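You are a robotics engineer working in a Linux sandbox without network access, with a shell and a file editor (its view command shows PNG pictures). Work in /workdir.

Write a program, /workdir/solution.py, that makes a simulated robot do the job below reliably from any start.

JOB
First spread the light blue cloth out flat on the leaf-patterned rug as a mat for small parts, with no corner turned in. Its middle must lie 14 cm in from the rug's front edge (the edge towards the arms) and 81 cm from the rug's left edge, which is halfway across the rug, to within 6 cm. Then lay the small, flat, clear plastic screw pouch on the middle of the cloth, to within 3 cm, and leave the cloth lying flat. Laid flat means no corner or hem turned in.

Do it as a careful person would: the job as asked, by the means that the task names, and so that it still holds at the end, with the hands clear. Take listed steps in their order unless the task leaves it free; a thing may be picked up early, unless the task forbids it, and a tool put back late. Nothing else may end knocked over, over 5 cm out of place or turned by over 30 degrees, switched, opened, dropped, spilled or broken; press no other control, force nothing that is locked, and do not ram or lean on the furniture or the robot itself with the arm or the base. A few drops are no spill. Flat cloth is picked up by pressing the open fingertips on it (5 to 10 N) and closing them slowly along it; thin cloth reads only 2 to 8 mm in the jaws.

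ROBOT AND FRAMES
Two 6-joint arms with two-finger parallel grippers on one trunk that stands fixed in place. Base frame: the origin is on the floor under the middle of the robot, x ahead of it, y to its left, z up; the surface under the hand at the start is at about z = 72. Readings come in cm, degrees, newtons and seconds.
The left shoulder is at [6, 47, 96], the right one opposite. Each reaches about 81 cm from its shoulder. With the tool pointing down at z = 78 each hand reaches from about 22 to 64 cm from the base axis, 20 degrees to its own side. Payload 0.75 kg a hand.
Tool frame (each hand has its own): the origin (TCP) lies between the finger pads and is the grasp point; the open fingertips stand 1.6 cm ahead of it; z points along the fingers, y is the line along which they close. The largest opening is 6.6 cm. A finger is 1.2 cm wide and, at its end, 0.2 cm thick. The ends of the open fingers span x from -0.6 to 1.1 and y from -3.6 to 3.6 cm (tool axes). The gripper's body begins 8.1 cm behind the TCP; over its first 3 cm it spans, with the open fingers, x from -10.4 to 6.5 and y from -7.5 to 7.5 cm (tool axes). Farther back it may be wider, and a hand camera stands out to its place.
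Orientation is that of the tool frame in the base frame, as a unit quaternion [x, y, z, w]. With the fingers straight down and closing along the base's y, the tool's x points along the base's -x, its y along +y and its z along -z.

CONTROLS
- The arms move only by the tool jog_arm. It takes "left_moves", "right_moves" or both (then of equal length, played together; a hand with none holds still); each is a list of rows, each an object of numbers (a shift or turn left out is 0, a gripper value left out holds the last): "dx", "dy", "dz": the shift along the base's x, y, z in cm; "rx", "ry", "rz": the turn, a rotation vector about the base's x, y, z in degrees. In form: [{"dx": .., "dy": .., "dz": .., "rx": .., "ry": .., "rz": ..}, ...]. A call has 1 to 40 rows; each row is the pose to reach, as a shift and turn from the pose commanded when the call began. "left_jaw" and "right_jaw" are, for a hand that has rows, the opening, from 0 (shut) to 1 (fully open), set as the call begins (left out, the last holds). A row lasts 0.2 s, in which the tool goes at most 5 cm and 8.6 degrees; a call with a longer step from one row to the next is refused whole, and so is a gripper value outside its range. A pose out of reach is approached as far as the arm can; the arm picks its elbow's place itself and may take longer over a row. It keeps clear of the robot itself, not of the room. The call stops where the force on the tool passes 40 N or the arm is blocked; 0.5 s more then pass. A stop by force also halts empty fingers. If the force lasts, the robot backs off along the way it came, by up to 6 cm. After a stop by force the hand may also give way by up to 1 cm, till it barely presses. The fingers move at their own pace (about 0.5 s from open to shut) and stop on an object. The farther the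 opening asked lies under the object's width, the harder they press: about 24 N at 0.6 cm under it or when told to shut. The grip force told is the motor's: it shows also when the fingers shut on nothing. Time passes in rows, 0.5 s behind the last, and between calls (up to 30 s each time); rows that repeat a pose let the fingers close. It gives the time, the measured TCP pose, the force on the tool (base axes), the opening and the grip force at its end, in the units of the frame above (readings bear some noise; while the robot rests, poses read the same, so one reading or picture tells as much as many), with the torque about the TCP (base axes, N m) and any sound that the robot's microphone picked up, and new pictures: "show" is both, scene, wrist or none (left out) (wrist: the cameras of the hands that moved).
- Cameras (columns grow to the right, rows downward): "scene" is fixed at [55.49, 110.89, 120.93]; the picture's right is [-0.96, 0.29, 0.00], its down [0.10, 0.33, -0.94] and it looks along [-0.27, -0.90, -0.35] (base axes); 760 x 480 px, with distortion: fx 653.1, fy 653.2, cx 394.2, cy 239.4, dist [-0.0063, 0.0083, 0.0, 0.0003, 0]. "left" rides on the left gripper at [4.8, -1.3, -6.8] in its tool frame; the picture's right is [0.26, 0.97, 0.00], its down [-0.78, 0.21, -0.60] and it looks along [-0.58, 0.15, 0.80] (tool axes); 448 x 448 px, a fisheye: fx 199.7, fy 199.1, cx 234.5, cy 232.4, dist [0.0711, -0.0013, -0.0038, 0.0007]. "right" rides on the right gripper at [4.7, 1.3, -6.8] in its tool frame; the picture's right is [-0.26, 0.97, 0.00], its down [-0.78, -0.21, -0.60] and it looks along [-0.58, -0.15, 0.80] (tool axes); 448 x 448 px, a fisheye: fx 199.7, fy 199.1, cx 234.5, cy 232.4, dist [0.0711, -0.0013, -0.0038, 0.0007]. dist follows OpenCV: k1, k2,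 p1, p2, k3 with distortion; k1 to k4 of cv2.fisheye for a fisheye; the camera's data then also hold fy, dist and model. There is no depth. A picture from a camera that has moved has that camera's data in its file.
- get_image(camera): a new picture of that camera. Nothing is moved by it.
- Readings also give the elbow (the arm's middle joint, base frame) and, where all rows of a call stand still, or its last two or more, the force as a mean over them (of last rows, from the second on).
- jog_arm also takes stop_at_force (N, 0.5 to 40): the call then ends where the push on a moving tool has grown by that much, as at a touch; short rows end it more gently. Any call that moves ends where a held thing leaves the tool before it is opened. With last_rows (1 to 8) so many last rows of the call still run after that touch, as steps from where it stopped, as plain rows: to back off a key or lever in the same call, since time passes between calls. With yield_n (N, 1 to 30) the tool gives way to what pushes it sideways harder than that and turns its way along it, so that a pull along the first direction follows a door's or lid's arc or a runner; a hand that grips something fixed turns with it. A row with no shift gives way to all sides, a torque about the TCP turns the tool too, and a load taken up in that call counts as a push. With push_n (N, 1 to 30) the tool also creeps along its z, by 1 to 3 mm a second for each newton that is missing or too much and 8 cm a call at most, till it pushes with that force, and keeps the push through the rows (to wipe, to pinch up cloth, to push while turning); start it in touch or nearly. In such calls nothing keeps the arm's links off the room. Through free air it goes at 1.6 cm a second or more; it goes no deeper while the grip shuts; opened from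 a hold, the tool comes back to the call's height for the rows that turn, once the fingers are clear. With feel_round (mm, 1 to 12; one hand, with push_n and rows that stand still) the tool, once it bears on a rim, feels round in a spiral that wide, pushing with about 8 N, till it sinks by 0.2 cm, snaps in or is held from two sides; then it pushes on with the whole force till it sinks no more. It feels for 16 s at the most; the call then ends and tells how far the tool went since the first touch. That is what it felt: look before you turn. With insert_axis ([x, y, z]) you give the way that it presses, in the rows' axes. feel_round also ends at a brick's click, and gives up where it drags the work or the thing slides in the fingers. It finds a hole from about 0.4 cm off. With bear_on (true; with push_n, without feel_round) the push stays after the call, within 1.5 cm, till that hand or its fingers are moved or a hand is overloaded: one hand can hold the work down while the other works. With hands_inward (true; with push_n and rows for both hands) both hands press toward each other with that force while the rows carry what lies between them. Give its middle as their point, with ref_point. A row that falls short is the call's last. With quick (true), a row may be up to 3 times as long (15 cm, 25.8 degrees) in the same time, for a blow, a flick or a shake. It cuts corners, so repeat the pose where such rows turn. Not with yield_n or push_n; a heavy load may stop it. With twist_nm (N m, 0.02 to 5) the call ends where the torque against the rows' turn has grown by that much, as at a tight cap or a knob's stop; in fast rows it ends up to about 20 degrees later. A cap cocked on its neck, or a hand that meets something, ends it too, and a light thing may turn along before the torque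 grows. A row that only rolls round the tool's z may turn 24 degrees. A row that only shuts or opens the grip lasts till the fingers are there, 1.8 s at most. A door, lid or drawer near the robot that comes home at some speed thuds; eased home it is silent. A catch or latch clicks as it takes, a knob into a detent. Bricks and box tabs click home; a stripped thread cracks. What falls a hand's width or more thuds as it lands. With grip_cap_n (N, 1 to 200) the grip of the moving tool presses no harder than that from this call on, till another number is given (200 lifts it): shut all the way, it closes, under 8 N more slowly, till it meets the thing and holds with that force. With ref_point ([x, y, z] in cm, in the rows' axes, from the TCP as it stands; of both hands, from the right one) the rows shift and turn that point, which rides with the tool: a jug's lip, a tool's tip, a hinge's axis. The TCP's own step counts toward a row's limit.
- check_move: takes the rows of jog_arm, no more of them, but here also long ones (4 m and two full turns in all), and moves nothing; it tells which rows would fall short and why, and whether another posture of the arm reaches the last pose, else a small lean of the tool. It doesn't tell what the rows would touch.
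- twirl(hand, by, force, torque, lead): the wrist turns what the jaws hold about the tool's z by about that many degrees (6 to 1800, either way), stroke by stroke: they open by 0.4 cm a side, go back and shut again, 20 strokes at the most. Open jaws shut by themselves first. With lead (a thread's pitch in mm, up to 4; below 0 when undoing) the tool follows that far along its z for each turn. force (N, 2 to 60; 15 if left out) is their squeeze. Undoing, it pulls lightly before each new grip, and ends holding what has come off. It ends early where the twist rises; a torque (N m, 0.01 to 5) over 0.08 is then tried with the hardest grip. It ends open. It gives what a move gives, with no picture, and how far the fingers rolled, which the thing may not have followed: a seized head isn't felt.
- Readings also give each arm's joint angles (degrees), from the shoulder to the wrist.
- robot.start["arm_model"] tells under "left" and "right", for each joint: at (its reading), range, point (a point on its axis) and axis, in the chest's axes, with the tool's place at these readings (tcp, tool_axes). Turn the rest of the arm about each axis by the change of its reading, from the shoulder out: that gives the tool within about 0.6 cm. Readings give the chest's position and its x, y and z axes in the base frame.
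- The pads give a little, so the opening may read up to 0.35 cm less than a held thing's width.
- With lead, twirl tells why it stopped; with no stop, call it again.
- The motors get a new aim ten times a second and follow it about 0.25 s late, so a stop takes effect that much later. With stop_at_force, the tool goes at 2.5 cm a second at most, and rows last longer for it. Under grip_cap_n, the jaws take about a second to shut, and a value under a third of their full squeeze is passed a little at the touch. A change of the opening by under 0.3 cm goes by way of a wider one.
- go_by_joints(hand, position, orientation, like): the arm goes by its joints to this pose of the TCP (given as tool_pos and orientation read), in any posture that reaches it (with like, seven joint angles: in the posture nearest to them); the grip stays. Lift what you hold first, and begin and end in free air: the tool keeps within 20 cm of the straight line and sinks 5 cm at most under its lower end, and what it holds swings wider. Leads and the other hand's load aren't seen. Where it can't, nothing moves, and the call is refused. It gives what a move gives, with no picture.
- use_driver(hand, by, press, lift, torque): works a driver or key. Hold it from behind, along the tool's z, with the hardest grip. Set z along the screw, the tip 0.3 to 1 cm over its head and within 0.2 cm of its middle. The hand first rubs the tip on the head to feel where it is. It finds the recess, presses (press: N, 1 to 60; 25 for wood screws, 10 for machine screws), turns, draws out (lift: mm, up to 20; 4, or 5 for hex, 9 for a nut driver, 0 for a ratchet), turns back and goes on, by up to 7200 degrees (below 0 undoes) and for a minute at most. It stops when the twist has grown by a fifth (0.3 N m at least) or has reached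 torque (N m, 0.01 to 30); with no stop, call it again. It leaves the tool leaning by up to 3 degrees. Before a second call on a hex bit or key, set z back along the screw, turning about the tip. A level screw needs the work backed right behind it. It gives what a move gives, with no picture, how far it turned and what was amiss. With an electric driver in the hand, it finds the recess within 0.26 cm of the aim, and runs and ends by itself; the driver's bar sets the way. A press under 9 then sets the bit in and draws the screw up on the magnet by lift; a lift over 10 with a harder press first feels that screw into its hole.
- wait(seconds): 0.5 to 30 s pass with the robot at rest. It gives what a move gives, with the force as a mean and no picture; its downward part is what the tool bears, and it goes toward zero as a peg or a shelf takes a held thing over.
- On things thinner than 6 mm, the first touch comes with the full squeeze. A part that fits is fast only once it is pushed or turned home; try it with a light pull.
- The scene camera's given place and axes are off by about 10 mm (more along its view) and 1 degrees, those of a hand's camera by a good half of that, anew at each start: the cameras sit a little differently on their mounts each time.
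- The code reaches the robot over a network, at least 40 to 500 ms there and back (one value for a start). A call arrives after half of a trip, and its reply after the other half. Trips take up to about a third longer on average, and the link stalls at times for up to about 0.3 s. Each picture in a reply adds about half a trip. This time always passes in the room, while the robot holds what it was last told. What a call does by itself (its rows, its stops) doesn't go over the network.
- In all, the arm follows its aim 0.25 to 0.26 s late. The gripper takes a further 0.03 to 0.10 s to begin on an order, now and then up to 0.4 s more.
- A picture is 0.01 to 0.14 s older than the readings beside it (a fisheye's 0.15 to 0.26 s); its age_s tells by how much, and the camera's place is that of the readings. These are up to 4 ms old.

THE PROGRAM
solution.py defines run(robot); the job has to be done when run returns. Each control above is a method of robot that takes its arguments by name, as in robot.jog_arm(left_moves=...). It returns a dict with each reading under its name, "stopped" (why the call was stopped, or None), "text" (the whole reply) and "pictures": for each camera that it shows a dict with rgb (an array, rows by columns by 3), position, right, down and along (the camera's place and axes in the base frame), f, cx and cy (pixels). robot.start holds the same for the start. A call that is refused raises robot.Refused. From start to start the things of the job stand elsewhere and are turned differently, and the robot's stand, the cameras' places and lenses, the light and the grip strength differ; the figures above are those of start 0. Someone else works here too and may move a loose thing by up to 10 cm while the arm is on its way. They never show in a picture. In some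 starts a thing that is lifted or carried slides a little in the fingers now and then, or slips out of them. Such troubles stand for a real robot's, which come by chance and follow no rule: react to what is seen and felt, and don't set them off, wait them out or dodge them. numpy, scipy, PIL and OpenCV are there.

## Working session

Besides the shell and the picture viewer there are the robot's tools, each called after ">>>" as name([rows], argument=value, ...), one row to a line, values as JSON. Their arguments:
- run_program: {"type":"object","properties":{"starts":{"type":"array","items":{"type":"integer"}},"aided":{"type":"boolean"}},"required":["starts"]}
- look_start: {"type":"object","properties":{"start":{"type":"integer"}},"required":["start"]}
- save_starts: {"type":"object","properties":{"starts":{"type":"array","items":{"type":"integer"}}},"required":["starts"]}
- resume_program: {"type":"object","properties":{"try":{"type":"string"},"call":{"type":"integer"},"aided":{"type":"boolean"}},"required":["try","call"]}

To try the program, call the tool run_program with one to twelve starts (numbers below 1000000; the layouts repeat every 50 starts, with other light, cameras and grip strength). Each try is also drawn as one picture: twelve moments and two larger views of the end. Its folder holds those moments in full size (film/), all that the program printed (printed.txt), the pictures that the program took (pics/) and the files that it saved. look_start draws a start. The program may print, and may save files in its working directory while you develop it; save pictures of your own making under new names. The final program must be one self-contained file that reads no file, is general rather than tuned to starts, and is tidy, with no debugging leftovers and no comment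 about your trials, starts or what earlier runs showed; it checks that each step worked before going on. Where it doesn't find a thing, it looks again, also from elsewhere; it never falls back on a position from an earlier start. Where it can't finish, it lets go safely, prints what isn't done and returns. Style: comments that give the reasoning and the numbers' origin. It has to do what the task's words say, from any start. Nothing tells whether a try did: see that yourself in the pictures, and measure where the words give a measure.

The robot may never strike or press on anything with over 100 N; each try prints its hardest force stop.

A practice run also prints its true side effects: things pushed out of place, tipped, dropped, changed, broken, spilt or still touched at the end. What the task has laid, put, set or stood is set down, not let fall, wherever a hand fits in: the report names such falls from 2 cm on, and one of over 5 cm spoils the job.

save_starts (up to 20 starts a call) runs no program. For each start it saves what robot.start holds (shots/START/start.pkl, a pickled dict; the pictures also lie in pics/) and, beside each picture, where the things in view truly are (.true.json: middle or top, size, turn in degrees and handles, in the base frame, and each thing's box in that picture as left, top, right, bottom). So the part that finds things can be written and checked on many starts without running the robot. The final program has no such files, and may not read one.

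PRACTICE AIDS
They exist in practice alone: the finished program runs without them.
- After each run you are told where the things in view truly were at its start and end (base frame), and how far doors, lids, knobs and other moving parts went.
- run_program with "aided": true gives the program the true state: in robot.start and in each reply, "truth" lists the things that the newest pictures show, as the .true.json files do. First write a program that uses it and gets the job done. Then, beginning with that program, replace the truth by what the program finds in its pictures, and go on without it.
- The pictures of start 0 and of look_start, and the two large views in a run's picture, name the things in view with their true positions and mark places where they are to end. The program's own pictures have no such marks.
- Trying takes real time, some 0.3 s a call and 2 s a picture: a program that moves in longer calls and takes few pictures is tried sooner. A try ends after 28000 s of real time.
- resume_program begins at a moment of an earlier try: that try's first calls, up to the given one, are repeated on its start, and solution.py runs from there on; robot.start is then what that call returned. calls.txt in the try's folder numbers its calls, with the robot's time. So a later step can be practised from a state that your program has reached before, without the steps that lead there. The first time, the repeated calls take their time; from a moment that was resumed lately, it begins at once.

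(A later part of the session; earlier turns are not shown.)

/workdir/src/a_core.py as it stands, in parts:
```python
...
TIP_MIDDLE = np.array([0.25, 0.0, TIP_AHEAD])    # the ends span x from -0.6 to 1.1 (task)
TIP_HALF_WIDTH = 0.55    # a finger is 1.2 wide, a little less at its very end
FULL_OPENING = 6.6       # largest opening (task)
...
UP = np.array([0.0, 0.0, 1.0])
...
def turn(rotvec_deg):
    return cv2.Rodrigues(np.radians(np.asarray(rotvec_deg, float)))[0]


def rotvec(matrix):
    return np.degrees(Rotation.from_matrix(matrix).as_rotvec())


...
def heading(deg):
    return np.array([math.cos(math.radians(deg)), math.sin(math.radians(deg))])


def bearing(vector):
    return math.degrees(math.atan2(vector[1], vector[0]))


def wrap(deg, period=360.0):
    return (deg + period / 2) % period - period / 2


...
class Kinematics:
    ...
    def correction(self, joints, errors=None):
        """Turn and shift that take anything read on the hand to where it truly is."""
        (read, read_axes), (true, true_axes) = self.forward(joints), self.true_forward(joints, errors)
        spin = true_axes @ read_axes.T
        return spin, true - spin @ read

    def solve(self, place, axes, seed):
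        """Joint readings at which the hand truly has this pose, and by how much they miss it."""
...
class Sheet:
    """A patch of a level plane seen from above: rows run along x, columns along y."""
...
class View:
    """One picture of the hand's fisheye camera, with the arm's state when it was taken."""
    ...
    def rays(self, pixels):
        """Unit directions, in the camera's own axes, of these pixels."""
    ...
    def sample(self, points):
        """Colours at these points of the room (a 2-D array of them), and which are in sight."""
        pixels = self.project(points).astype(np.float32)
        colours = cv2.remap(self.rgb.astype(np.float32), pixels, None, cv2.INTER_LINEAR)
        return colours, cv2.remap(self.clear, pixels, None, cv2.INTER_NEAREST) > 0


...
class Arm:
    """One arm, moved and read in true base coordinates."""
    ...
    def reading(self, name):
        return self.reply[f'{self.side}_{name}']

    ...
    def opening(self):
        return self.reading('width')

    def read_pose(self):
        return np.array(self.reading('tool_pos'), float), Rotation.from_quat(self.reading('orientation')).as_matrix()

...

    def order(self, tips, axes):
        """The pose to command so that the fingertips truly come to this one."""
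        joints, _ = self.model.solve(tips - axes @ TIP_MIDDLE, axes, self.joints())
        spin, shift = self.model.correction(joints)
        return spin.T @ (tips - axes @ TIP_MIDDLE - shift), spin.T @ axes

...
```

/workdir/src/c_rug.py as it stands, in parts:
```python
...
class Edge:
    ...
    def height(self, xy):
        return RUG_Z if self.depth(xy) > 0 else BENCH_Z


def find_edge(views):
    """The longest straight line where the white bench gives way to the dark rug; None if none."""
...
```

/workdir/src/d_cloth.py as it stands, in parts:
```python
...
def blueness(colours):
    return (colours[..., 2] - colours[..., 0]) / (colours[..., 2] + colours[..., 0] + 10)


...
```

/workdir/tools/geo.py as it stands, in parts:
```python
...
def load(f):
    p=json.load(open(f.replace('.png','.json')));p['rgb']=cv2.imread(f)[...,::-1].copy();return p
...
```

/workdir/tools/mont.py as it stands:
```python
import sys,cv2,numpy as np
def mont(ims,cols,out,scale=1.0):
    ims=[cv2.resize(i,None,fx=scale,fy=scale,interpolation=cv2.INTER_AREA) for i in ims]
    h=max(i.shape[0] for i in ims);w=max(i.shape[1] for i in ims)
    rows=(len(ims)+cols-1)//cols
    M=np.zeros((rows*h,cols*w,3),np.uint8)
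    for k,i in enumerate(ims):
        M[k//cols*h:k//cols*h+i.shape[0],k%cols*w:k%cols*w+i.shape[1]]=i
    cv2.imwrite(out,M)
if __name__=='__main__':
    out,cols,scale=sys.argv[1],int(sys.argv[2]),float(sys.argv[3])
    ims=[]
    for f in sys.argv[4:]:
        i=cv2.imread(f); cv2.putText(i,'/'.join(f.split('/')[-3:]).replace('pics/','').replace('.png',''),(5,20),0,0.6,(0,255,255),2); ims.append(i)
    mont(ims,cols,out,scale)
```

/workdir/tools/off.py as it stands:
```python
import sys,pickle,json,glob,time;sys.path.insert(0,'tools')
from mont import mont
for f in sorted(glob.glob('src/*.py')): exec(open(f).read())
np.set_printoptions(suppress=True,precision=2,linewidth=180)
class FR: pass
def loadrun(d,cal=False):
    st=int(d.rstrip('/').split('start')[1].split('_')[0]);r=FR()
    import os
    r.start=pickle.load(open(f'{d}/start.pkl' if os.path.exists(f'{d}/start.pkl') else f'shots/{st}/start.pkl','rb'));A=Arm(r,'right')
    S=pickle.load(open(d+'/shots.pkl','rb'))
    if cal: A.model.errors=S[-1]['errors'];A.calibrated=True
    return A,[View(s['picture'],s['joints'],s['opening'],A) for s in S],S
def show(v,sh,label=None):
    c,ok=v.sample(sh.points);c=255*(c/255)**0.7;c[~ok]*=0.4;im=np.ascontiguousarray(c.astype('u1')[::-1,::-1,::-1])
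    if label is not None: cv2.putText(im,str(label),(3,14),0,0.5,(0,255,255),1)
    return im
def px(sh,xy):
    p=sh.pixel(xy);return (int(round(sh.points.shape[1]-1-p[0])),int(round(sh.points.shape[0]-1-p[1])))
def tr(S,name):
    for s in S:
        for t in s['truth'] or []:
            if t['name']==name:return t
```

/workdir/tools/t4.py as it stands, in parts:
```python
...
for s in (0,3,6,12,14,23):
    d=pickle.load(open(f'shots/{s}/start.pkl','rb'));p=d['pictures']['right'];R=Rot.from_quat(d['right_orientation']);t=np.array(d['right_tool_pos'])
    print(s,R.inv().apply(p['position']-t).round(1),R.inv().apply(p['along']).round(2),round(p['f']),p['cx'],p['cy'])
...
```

View /workdir/view/a.png

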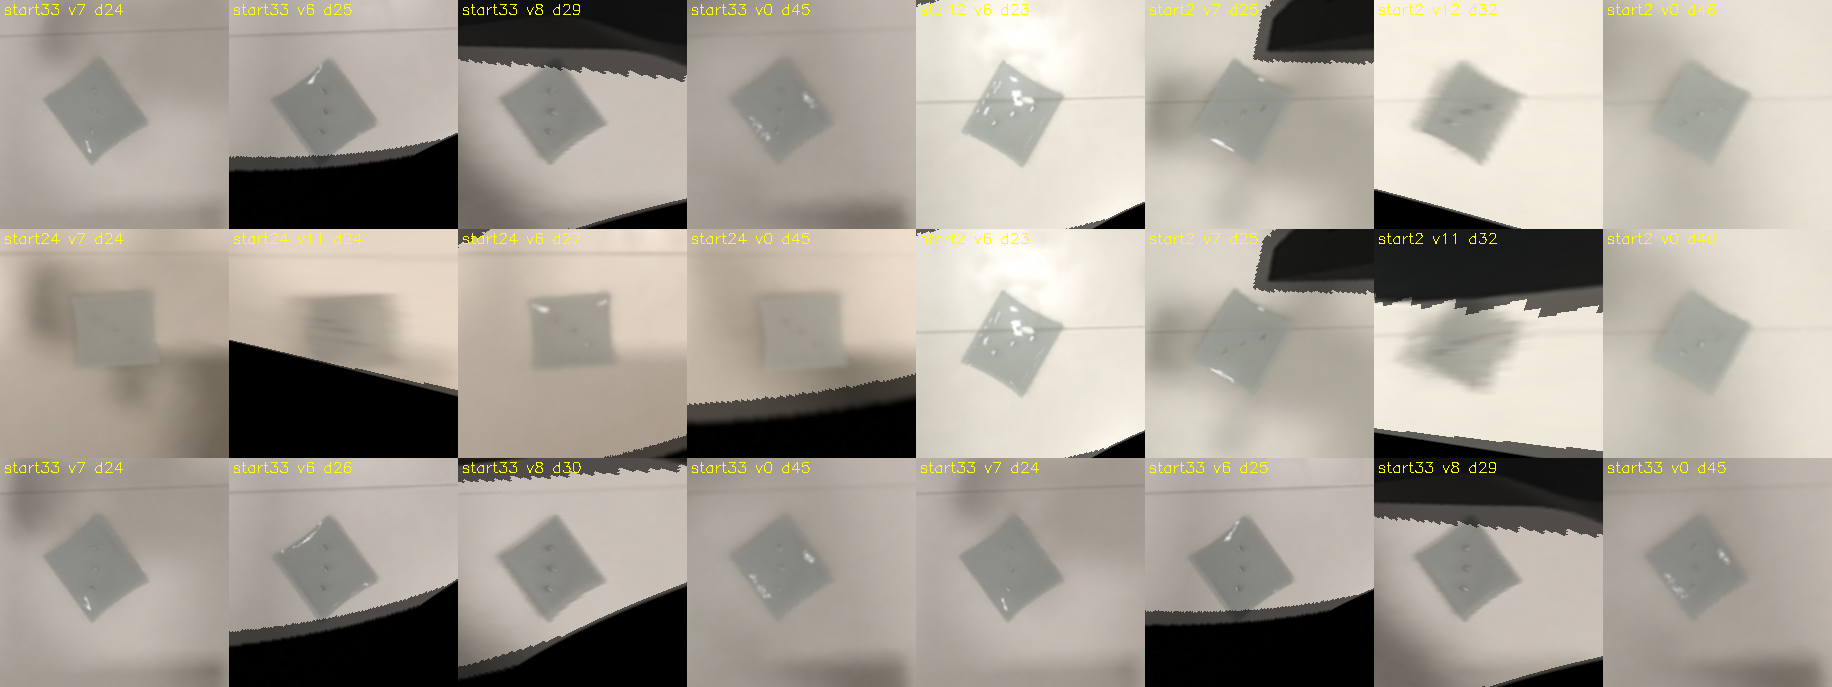

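```bash
cd /workdir && grep -h -o "stopped[^']*" runs/*/log.txt runs/*/printed.txt | sed 's/[0-9]\+/N/g' | sort | uniq -c; grep -h -i "left the\|leaves" runs/*/log.txt runs/*/printed.txt runs/*/calls.txt | cut -c1-400 | head -5; head -c 1500 runs/009_start13/calls.txt; python3 -c "
import pickle
d=pickle.load(open('/workdir/shots/0/start.pkl','rb'));print(list(d));print(d['arm_model']['right'])"
```

```text
      3 stopped in row N (right hand): the force on the tool changed by as much as was asked; the commanded pose now lies on the row
      2 stopped in row N (right hand): the force on the tool passed its limit at N N (the readings are from after the stop); the commanded pose is now the measured one
      1 stopped in row N (right hand): the held thing left the tool; the commanded pose is now the measured one
    t=47 n=2 tips=[ 41.33 -28.76  72.27] lean=40.0 roll=3.7 yaw=-45.6 lag=[0. 0. 0.] F=[-0.8 -0.4 -0.5] w=2.24 {'jaw': np.float64(2.0)} stopped in row 2 (right hand): the held thing left the tool; the commanded pose is now the measured one
1 3.4 s jog_arm
2 5.4 s jog_arm
3 5.8 s get_image
4 9.2 s jog_arm
5 9.6 s get_image
6 13.4 s jog_arm
7 13.9 s get_image
8 17.0 s jog_arm
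9 17.4 s get_image
10 20.8 s jog_arm
11 21.3 s get_image
12 25.1 s jog_arm
13 25.6 s get_image
14 30.6 s jog_arm
15 30.9 s get_image
16 33.7 s jog_arm
17 34.1 s get_image
18 37.4 s jog_arm
19 37.9 s get_image
20 43.9 s get_image
21 46.5 s jog_arm
22 47.0 s get_image
23 50.1 s jog_arm
24 52.6 s jog_arm
25 54.6 s jog_arm
26 55.9 s jog_arm
27 57.5 s jog_arm
28 57.8 s get_image
29 62.5 s jog_arm
30 64.9 s jog_arm
31 65.2 s get_image
32 69.0 s jog_arm
33 69.4 s get_image
34 73.2 s jog_arm
35 73.6 s get_image
36 77.1 s jog_arm
37 77.6 s get_image
38 78.2 s get_image
39 80.5 s jog_arm
40 81.0 s get_image
41 82.7 s jog_arm
42 84.2 s jog_arm
43 84.6 s get_image
44 86.4 s jog_arm
45 86.8 s get_image
46 88.6 s jog_arm
47 89.0 s get_image
48 90.8 s jog_arm
49 91.3 s get_image
50 93.0 s jog_arm
51 93.4 s get_image
52 96.7 s jog_arm
53 98.9 s jog_arm
54 99.3 s get_image
['stopped', 'text', 'time', 'left_tool_pos', 'left_orientation', 'left_ft_force', 'left_ft_torque', 'left_width', 'left_finger_force', 'left_joint angles', 'left_elbow', 'right_tool_pos', 'right_orientation', 'right_ft_force', 'right_ft_torque', 'right_width', 'right_finger_force', 'right_joint angles', 'right_elbow', 'chest position', 'chest axes', 'pictures', 'arm_model']
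{'at': [19.18, 5.61, 0.0, 99.62, -0.06, 75.38, 19.09], 'range': [[-175.0, 175.0], [-104.0, 70.0], [0.0, 0.0], [2.0, 178.0], [-175.0, 175.0], [-105.0, 126.0], [-175.0, 175.0]], 'point': [[6.0, -47.0, -4.8], [6.0, -47.0, 0.0], [6.0, -47.0, 0.0], [14.37, -44.09, 29.27], [32.59, -37.75, 24.02], [41.71, -34.58, 21.39], [41.6, -34.63, 10.92]], 'axis': [[0.0, 0.0, 1.0], [-0.3285, 0.9445, 0.0], [0.0, 0.0, 0.0], [-0.3285, 0.9445, 0.0], [0.9113, 0.317, -0.2627], [-0.3288, 0.9444, -0.001], [-0.0098, -0.0044, -0.9999]], 'slides': [False, False, False, False, False, False, False], 'tcp': [41.52, -34.67, 1.42], 'tool_axes': [[-1.0, -0.0009, 0.009], [-0.001, 1.0, -0.0044], [-0.009, -0.0044, -1.0]]}
```

```bash
cd /workdir && python3 - <<'E'
s=open('src/a_core.py').read()
i=s.index("    def order(self, tips, axes):")
s=s[:i]+'''    def reaches(self, tips, axes, margin=1.0):
        """Whether the arm gets there with margin cm to spare, for the model's error and the sag."""
        away = np.asarray(tips, float) - self.model.shoulder
        place = tips + margin * away / np.linalg.norm(away) - axes @ TIP_MIDDLE
        return self.model.solve(place, axes, self.joints())[1] < 0.05

    def order(self, tips, axes):
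        """The pose to command so that the fingertips truly come to this one."""
        joints, _ = self.model.solve(tips - axes @ TIP_MIDDLE, axes, self.joints())
        spin, shift = self.model.correction(joints)
        return spin.T @ (tips - axes @ TIP_MIDDLE - shift), spin.T @ axes

    def play(self, poses, **options):
        """Command these poses, a row each. Returns why the arm stopped early, or None.

        Rows count from the last command, which no reading tells, so it is kept in self.aim.
        """
        if 'jaw' in options:
            options[f'{self.side}_jaw'] = float(np.clip(options.pop('jaw') / FULL_OPENING, 0, 1))
        for first in range(0, len(poses), 40):
            part = poses[first:first + 40]
            rows = [dict(zip(('dx', 'dy', 'dz', 'rx', 'ry', 'rz'),
                             map(float, np.r_[place - self.aim[0], rotvec(axes @ self.aim[1].T)])))
                    for place, axes in part]
            self.reply = self.robot.jog_arm(**{f'{self.side}_moves': rows}, **options)
            if self.reply['stopped']:
                self.aim = self.read_pose()
                return self.reply['stopped']
            if 'as far as' in self.reply['text']:
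                self.regain_aim()
                return 'out of reach'
            self.aim = part[-1]
        return None

    def regain_aim(self):
        """After a row fell short the command is unknown; an absolute one makes it known again."""
        self.aim = self.read_pose()
        try:
            self.reply = self.robot.go_by_joints(
                hand=self.side, position=list(self.reading('tool_pos')),
                orientation=list(self.reading('orientation')), like=list(self.reading('joint angles')))
        except self.robot.Refused:
            pass    # the reading is then the best guess, good to the joints' friction

    def glide(self, goals, step=3.0, rest=1, **options):
        """Command these poses with straight lines between them, step cm a row, then rest rows."""
        poses, (place, axes) = [], self.aim
        for goal, goal_axes in goals:
            swing = rotvec(goal_axes @ axes.T)
            count = max(1, math.ceil(np.linalg.norm(goal - place) / step),
                        math.ceil(np.linalg.norm(swing) / min(8.0, 4 * step)))
            poses += [(place + (goal - place) * k / count, turn(swing * k / count) @ axes)
                      for k in range(1, count + 1)]
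            place, axes = goal, goal_axes
        return self.play(poses + poses[-1:] * rest, **options)

    def follow(self, path, **options):
        """Take the fingertips through these true poses."""
        return self.glide([self.order(np.asarray(tips, float), axes) for tips, axes in path], **options)

    def go(self, tips, axes, **options):
        return self.follow([(tips, axes)], **options)

    def nudge(self, shift, step=0.5, **options):
        return self.glide([(self.aim[0] + shift, self.aim[1])], step=step, **options)

    def centre(self, xy, within):
        """Work off what the joints' friction has left of the way to this place, at one height."""
        for _ in range(4):
            miss = xy - self.tips()[0][:2]
            if np.linalg.norm(miss) < within or self.nudge(np.r_[miss, 0]):
                break

    def press(self, force, surface):
        """Lower the fingertips on to a surface of about this height till they bear that force.

        The arm has to be on its way down already: the force read then is its friction. Returns
        whether the fingertips have met something.
        """
        friction = self.reading('ft_force')[2]
        # The arm gives about 30 N per cm at 35 cm from the shoulder and 6 N per cm at 65 cm.
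        step = np.interp(np.linalg.norm((self.aim[0] - self.model.shoulder)[:2]), [35, 65], [0.2, 0.4])
        start, sunk = self.tips()[0][2], 0.0
        while self.lowest() > surface - 1.0 and sunk < 6:
            if self.nudge(-step * UP):
                return self.lowest() < surface + 1.0
            sunk += step
            held_back = sunk - (start - self.tips()[0][2])
            pushing = self.reading('ft_force')[2] - friction > force and held_back > 0.1
            if self.lowest() < surface + 0.7 and (pushing or held_back > 4 * step):
                return True
        return False

    def lowest(self):
        """Height of the fingertips' lowest corner."""
        tips, axes = self.tips()
        return tips[2] - TIP_HALF_WIDTH * abs(axes[2, 0])

    def rise(self, height):
        """Lift the fingertips by turning the shoulder alone.

        In a straight rise the light wrist moves before the shoulder has overcome its friction, and
        the fingertips scrape backwards.
        """
        hinge = turn(UP * (self.joints()[0] - self.model.at[0])) @ self.model.axes[1]
        goal = self.tips()[0][2] + height
        for _ in range(4):
            missing, lever = goal - self.tips()[0][2], self.aim[0] - self.model.shoulder
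            if missing < 0.3:
                break
            spin = turn(hinge * math.degrees(missing / np.cross(hinge, lever)[2]))
            self.glide([(self.model.shoulder + spin @ lever, spin @ self.aim[1])], step=0.5)

    def set_jaw(self, opening, rows=2, **options):
        return self.play([self.aim] * rows, jaw=opening, **options)
'''
open('src/a_core.py','w').write(s)
E
cat > src/e_pouch.py <<'E'


# ---------------------------------------------------------------- seeing the pouch

POUCH_LENGTH, POUCH_WIDTH, POUCH_THICKNESS = 5.6, 4.8, 0.5     # the pouch as measured in pictures


class Pouch:
    """The pouch's middle, the bearing of its long side, and how plainly it stood out."""

    def __init__(self, middle, yaw, score):
        self.middle, self.yaw, self.score = middle, wrap(yaw, 180), score


def side_steps(level, seen, cell, length, width):
    """For a rectangle round each cell, long side along the rows' axis: the least of its sides' steps.

    A side's step is the change of colour from just outside to just inside. Clear film tints whatever
    lies under it, so all four sides step the same way, which shadows and patterns do not.
    """
    depth, steps, fair = max(1, round(0.3 / cell)), [], seen.astype(np.float32)
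    whole = np.ones(seen.shape, bool)
    for axis, half, run in ((0, length / 2, width), (1, width / 2, length)):
        kernel = (round(0.8 * run / cell) | 1, depth | 1)[::1 - 2 * axis]
        strip, strip_seen = cv2.blur(level, kernel), cv2.blur(fair, kernel) > 0.99
        for sign in (-1, 1):
            inner, outer = (-sign * (round(half / cell) + way * depth) for way in (-1, 1))
            steps.append(np.roll(strip, inner, axis) - np.roll(strip, outer, axis))
            whole &= np.roll(strip_seen, inner, axis) & np.roll(strip_seen, outer, axis)
    steps = np.array(steps)
    common = steps.sum(0)
    along = (steps * common).sum(-1) / (np.linalg.norm(common, axis=-1) + 1e-6)
    return np.where(whole, along.min(0), 0)


def find_pouch(view, middle, span, z, cell=0.2, allowed=None):
    """The best match for the pouch within span cm of middle, lying on a surface of height z."""
    best, reach = None, span + POUCH_LENGTH
    ticks = np.arange(-reach, reach, cell)
    ahead, left = np.meshgrid(ticks, ticks, indexing='ij')
    for yaw in range(0, 180, 6):
        xy = middle + ahead[..., None] * heading(yaw) + left[..., None] * heading(yaw + 90)
        colours, seen = view.sample(np.dstack([xy, np.full(ahead.shape, z + POUCH_THICKNESS / 2)]))
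        # The median takes out the film's glints and keeps straight edges.
        level = np.log(cv2.medianBlur(colours.astype(np.uint8), round(0.7 / cell) | 1).astype(np.float32) + 8)
        # Tint counts for more than brightness, which the arm's shadow changes.
        level = level + 2 * (level - level.mean(-1, keepdims=True))
        score = side_steps(level, seen, cell, POUCH_LENGTH, POUCH_WIDTH)
        score[np.hypot(ahead, left) > span] = 0
        if allowed is not None:
            score[~allowed(xy)] = 0
        peak = np.unravel_index(np.argmax(score), score.shape)
        if best is None or score[peak] > best.score:
            best = Pouch(xy[peak], yaw, float(score[peak]))
    return best
E
cat > tools/t13.py <<'E'
exec(open('tools/off.py').read())
for d in sorted(glob.glob('runs/00[6-9]*/shots.pkl')):
    d=d[:-10];A,V,S=loadrun(d,True)
    t=tr(S,'screw bag')
    if not t: continue
    b=np.array(t['centre']);e=find_edge(V[:9])
    for k in (0,6,7):
        if k>=len(V): continue
        t0=time.time();p=find_pouch(V[k],np.array([38,-50.]),28,72,allowed=lambda xy:e.depth(xy)<0)
        q=find_pouch(V[k],np.array([38,-50.]),28,72,allowed=lambda xy:(e.depth(xy)<0)&(np.linalg.norm(xy-b[:2],axis=-1)>5))
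        print(d,k,p.middle-b[:2],round(wrap(p.yaw-t['yaw'],180)),round(p.score,3),'| other',q.middle,round(q.score,3),round(time.time()-t0,1))
E
python3 tools/t13.py
```

```text
runs/006_start24 0 [15.75 16.19] -52 0.132 | other [ 42.35 -34.51] 0.132 5.4
runs/006_start24 6 [0.8 1.7] -4 0.234 | other [ 42.09 -68.54] 0.048 5.4
runs/006_start24 7 [0.1  0.44] 74 0.121 | other [ 23.13 -57.1 ] 0.087 5.4
runs/006_start28 0 [-13.94 -34.46] 3 0.271 | other [ 32.66 -77.36] 0.271 5.5
runs/006_start28 6 [-11.26 -20.9 ] 51 0.054 | other [ 35.34 -63.8 ] 0.054 5.1
runs/006_start28 7 [-11.54   0.56] 33 0.043 | other [ 35.06 -42.34] 0.043 5.4
runs/006_start33 0 [ -5.33 -10.37] -82 0.115 | other [ 26.17 -62.27] 0.115 5.5
runs/006_start33 6 [-1.84 -3.78] 14 0.252 | other [ 54.63 -68.8 ] 0.17 5.2
runs/006_start33 7 [-0.06 -2.69] 14 0.188 | other [ 57.6 -64.8] 0.158 5.5
runs/006_start7 0 [-21.96 -13.74] 7 0.108 | other [ 22.14 -54.54] 0.108 5.5
runs/006_start7 6 [  3.99 -29.47] 7 0.076 | other [ 48.09 -70.27] 0.076 5.4
runs/006_start7 7 [-10.56  -2.75] 31 0.052 | other [ 33.54 -43.55] 0.052 5.5
runs/007_start28 0 [ 1.85 17.3 ] 3 0.14 | other [ 48.45 -25.6 ] 0.14 5.6
runs/007_start28 6 [  1.01 -28.4 ] -75 0.07 | other [ 47.61 -71.3 ] 0.07 6.0
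runs/007_start28 7 [ 0.48 -1.63] -3 0.318 | other [ 32.29 -48.33] 0.096 5.5
runs/007_start33 0 [15.72 25.89] 14 0.144 | other [ 47.22 -26.01] 0.144 5.1
runs/007_start33 6 [0.38 1.23] 8 0.247 | other [ 52.05 -73.68] 0.053 5.5
runs/007_start33 7 [0.38 1.23] 8 0.247 | other [ 45.78 -25.  ] 0.114 5.8
runs/008_start2 0 [11.08 28.78] -17 0.121 | other [ 47.18 -26.12] 0.121 5.4
runs/008_start2 6 [0.2  1.19] -5 0.283 | other [ 50.34 -74.98] 0.059 5.6
runs/008_start2 7 [0.19 1.06] 7 0.15 | other [ 46.97 -26.59] 0.13 5.5
runs/008_start33 0 [0.41 1.43] 2 0.163 | other [ 47.15 -26.69] 0.152 5.7
runs/008_start33 6 [0.42 1.19] 74 0.166 | other [ 52.23 -70.23] 0.045 5.3
runs/008_start33 7 [0.38 1.23] 8 0.247 | other [ 47.   -26.82] 0.135 5.7
runs/009_start2 0 [11.04 27.93] -17 0.116 | other [ 47.14 -26.97] 0.116 5.4
runs/009_start2 6 [0.2  1.19] -5 0.286 | other [ 50.51 -74.88] 0.059 5.3
runs/009_start2 7 [0.37 0.98] 7 0.14 | other [ 47.1  -26.44] 0.128 5.2
runs/009_start24 0 [17.01 20.68] 44 0.132 | other [ 43.61 -30.02] 0.132 5.3
runs/009_start24 6 [0.8  0.19] 2 0.211 | other [ 45.07 -69.21] 0.048 5.1
runs/009_start24 7 [-2.25 -7.73] -58 0.09 | other [ 24.35 -58.43] 0.09 4.9
runs/009_start33 0 [0.25 1.31] 2 0.154 | other [ 46.98 -24.18] 0.143 4.9
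runs/009_start33 6 [0.23 1.13] 74 0.165 | other [ 52.18 -69.95] 0.052 4.7
runs/009_start33 7 [0.25 1.31] 2 0.257 | other [ 47.11 -24.84] 0.137 5.1
```

```bash
cd /workdir && cat > tools/t14.py <<'E'
exec(open('tools/off.py').read())
ims=[]
for s in range(40):
    r=FR();r.start=pickle.load(open(f'shots/{s}/start.pkl','rb'));A=Arm(r,'right')
    v=View(r.start['pictures']['right'],A.joints(),A.opening(),A)
    f=[f for f in glob.glob(f'shots/{s}/**/*right.true.json',recursive=True)][0]
    d=json.load(open(f));d=d if isinstance(d,list) else d['things']
    b=[t for t in d if t['name']=='screw bag']
    if not b: continue
    x0,y0,x1,y1=b[0]['box'];ray=v.axes@v.rays([(x0+x1)/2,(y0+y1)/2]);c=v.place+ray*(72.3-v.place[2])/ray[2]
    sh=Sheet(c[:2]-7,c[:2]+7,72.3,0.1);col,seen=v.sample(sh.points)
    if not seen[70,70]: continue
    L=np.log(cv2.GaussianBlur(col,(0,0),1.5)+4);ch=L[...,1]-L[...,0];ch2=L[...,2]-L[...,0]
    g=lambda a:np.repeat(np.clip(100+1200*(a-np.median(a[seen])),0,255).astype('u1')[::-1,::-1,None],3,2)
    ims.append(np.hstack([show(v,sh,s),g(ch)]))
    rr=np.linalg.norm(sh.points[...,:2]-c[:2],axis=-1)
    print(s,np.median(L[rr<1.8],0)-np.median(L[(rr>4)&(rr<5)&seen],0),np.median(col[(rr>4)&(rr<5)&seen],0))
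mont(ims,6,'view/a.png',1)
E
python3 tools/t14.py
```

```text
1 [-0.3  -0.23 -0.2 ] [134.78 129.78 120.95]
2 [-0.36 -0.29 -0.27] [191.36 183.14 166.55]
3 [-0.37 -0.3  -0.29] [160.44 153.42 141.99]
4 [-0.47 -0.4  -0.39] [156.18 152.68 142.47]
5 [-0.32 -0.26 -0.25] [168.75 163.95 149.95]
6 [-0.43 -0.37 -0.35] [208.07 206.31 192.83]
8 [-0.23 -0.16 -0.14] [183.81 177.64 164.63]
10 [-0.45 -0.38 -0.37] [154.53 150.   137.35]
11 [-0.44 -0.37 -0.36] [166.97 158.   144.63]
12 [-0.4  -0.33 -0.31] [214.45 215.48 207.07]
14 [-0.19 -0.12 -0.08] [114.92 101.06  88.27]
15 [-0.47 -0.41 -0.4 ] [181.02 176.03 165.73]
16 [-0.32 -0.26 -0.23] [145.22 136.19 120.71]
17 [-0.4  -0.34 -0.32] [196.11 188.6  178.96]
19 [-0.35 -0.29 -0.28] [134.35 129.68 121.3 ]
21 [-0.44 -0.38 -0.35] [197.14 192.21 190.26]
22 [-0.21 -0.15 -0.11] [139.5  131.32 110.38]
23 [-0.22 -0.15 -0.11] [126.55 117.53 106.33]
24 [0.01 0.07 0.12] [114.05 102.5   87.93]
26 [-0.08 -0.02  0.02] [87.   84.4  76.53]
27 [-0.24 -0.18 -0.14] [124.59 121.91 108.69]
28 [-0.43 -0.37 -0.36] [193.58 182.98 167.47]
29 [-0.25 -0.19 -0.15] [129.85 125.31 114.75]
30 [-0.22 -0.15 -0.12] [139.41 131.   114.6 ]
31 [-0.21 -0.13 -0.1 ] [161.25 150.28 136.29]
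32 [-0.19 -0.12 -0.08] [107.33 103.55  90.41]
33 [-0.35 -0.29 -0.27] [173.7  163.36 153.56]
34 [-0.2  -0.14 -0.11] [163.62 155.56 130.63]
35 [-0.35 -0.29 -0.27] [153.97 150.03 139.7 ]
36 [-0.13 -0.07 -0.04] [175.6  161.5  139.48]
37 [-0.47 -0.4  -0.38] [168.44 167.31 161.78]
38 [-0.34 -0.26 -0.23] [125.76 130.96 129.63]
39 [-0.4  -0.33 -0.32] [185.22 190.   180.1 ]
```

View /workdir/view/a.png

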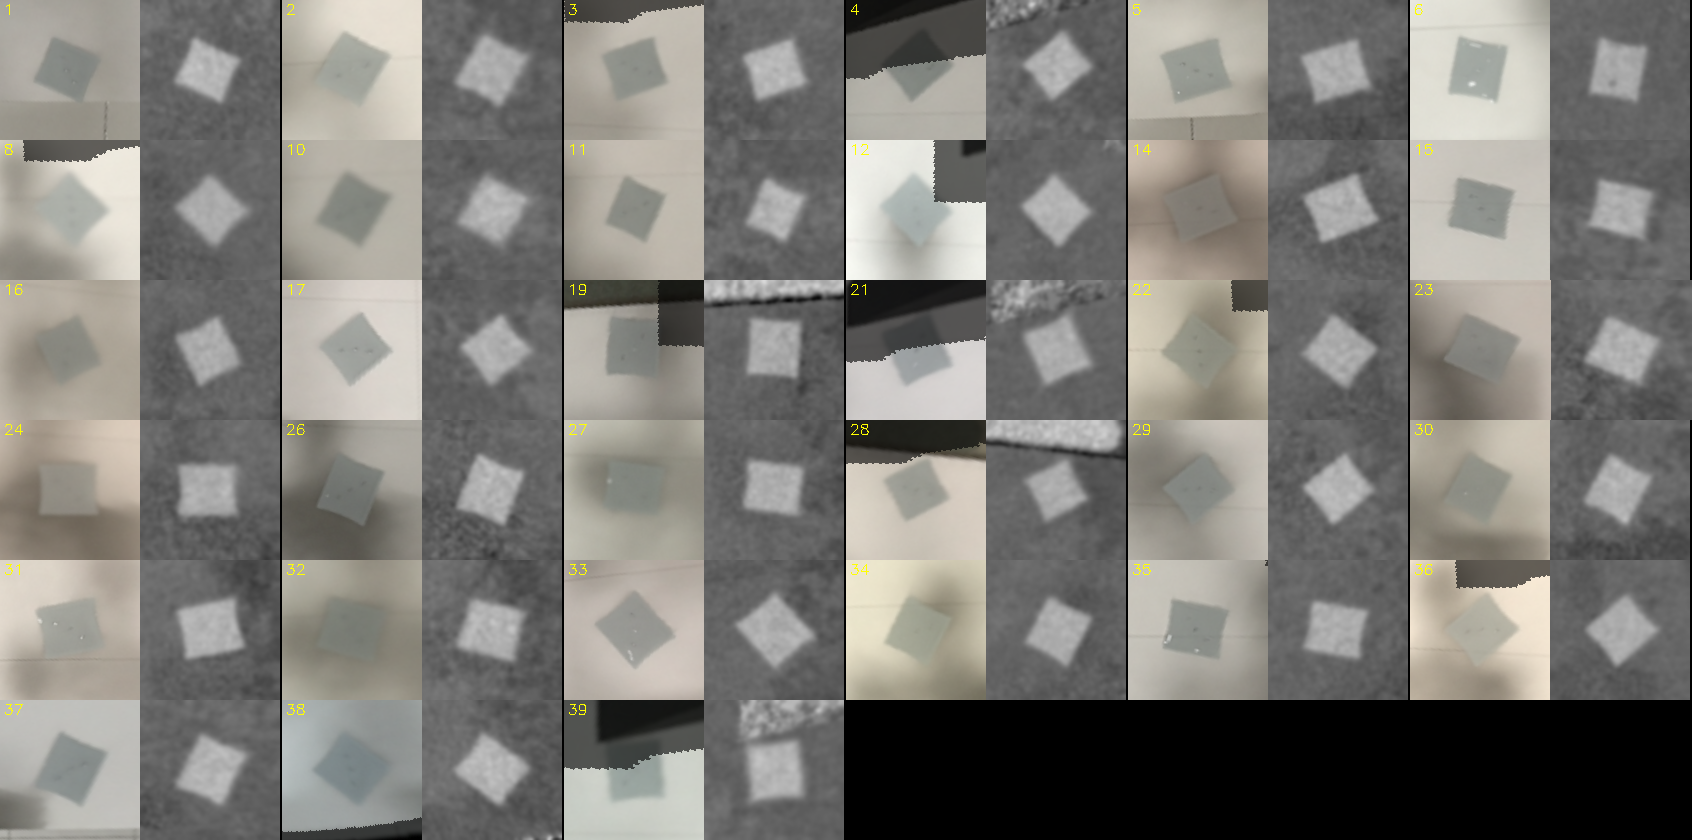

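```bash
cd /workdir && cat > src/e_pouch.py <<'E'


# ---------------------------------------------------------------- seeing the pouch

POUCH_LENGTH, POUCH_WIDTH, POUCH_THICKNESS = 5.6, 4.8, 0.5     # the pouch as measured in pictures


class Pouch:
    """A rectangle round a patch of film: its middle, its two sides, the bearing of the longer."""

    def __init__(self, outline):
        outline = outline.astype(np.float32)
        box = cv2.boxPoints(cv2.minAreaRect(outline))
        short, long = sorted((box[1] - box[0], box[2] - box[1]), key=np.linalg.norm)
        self.middle, self.yaw = box.mean(0).astype(float), wrap(bearing(long), 180)
        self.length, self.width = np.linalg.norm(long), np.linalg.norm(short)
        fill = cv2.contourArea(outline) / max(self.length * self.width, 1e-6)
        self.misfit = (abs(self.length - POUCH_LENGTH) + abs(self.width - POUCH_WIDTH)
                       + 10 * max(0.85 - fill, 0))


def film_mask(colours, seen):
    """Where the pouch's film may lie."""
    level = np.log(cv2.GaussianBlur(colours, (0, 0), 1.5) + 4)
    green = level[..., 1] - level[..., 0]
    blue = blueness(colours)
    bright = level[..., 2] > np.percentile(level[..., 2][seen], 90) - 1.1
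    bench = seen & bright & (blue < 0.1)
    mask = np.zeros(seen.shape, bool)
    if bench.sum() > 100:
        tint = green - np.median(green[bench])
        mask |= bright & (tint > 0.033) & (tint < 0.15)
    cloth = seen & (blue > 0.17)
    if cloth.sum() > 5000:
        mask |= bright & (green > 0.12) & (green < 0.78 * np.median(green[cloth]))
    return mask & seen


def find_pouch(view, middle, span, z):
    """The patch of film of the pouch's size and shape within span cm of middle; else None."""
    sheet = Sheet(middle - span, middle + span, z + POUCH_THICKNESS / 2, 0.1)
    colours, seen = view.sample(sheet.points)
    if not seen.any():
        return None
    mask = film_mask(colours, seen).astype(np.uint8)
    mask = cv2.morphologyEx(mask, cv2.MORPH_OPEN, cv2.getStructuringElement(cv2.MORPH_ELLIPSE, (7, 7)))
    found = [Pouch(sheet.place(outline[:, 0])) for outline in
             cv2.findContours(mask, cv2.RETR_EXTERNAL, cv2.CHAIN_APPROX_NONE)[0] if len(outline) > 100]
    return min((pouch for pouch in found if pouch.misfit < 1.5), key=lambda pouch: pouch.misfit, default=None)
E
cat > tools/t13.py <<'E'
exec(open('tools/off.py').read())
for d in sorted(glob.glob('runs/00[8-9]*/shots.pkl')):
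    d=d[:-10];A,V,S=loadrun(d,True)
    t=tr(S,'screw bag')
    b=np.array(t['centre'])
    for k in (0,6,7):
        t0=time.time();p=find_pouch(V[k],np.array([38,-50.]),35,72)
        print(d,k,p and (p.middle-b[:2],round(wrap(p.yaw-t['yaw'],180)),round(float(p.length),2),round(float(p.width),2),round(float(p.misfit),2)),round(time.time()-t0,1))
E
python3 tools/t13.py
```

```text
runs/008_start2 0 (array([-0.08,  1.07]), 1, 5.54, 5.07, 0.33) 0.2
runs/008_start2 6 (array([0.01, 1.29]), 1, 5.67, 5.01, 0.28) 0.2
runs/008_start2 7 (array([-0.  ,  1.06]), 1, 5.61, 5.06, 0.27) 0.1
runs/008_start33 0 (array([0.2 , 1.41]), 2, 5.61, 5.02, 0.22) 0.2
runs/008_start33 6 (array([0.14, 1.36]), 1, 5.7, 5.08, 0.37) 0.1
runs/008_start33 7 (array([0.2, 1.3]), 2, 5.66, 5.02, 0.28) 0.2
runs/009_start2 0 (array([0.  , 1.12]), 1, 5.61, 5.06, 0.26) 0.1
runs/009_start2 6 (array([0.09, 1.23]), 1, 5.74, 5.0, 0.34) 0.1
runs/009_start2 7 (array([0.07, 1.06]), 1, 5.56, 5.03, 0.27) 0.1
runs/009_start24 0 (array([ 0.68, -0.16]), -1, 5.56, 5.1, 0.34) 0.1
runs/009_start24 6 (array([0.8 , 0.09]), 0, 5.55, 5.06, 0.31) 0.1
runs/009_start24 7 (array([ 0.91, -0.1 ]), 0, 5.72, 5.02, 0.34) 0.1
runs/009_start33 0 (array([0.12, 1.34]), 2, 5.64, 5.03, 0.28) 0.1
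runs/009_start33 6 (array([0.05, 1.41]), 2, 5.74, 5.09, 0.43) 0.1
runs/009_start33 7 (array([0.14, 1.29]), 2, 5.68, 5.01, 0.3) 0.1
```

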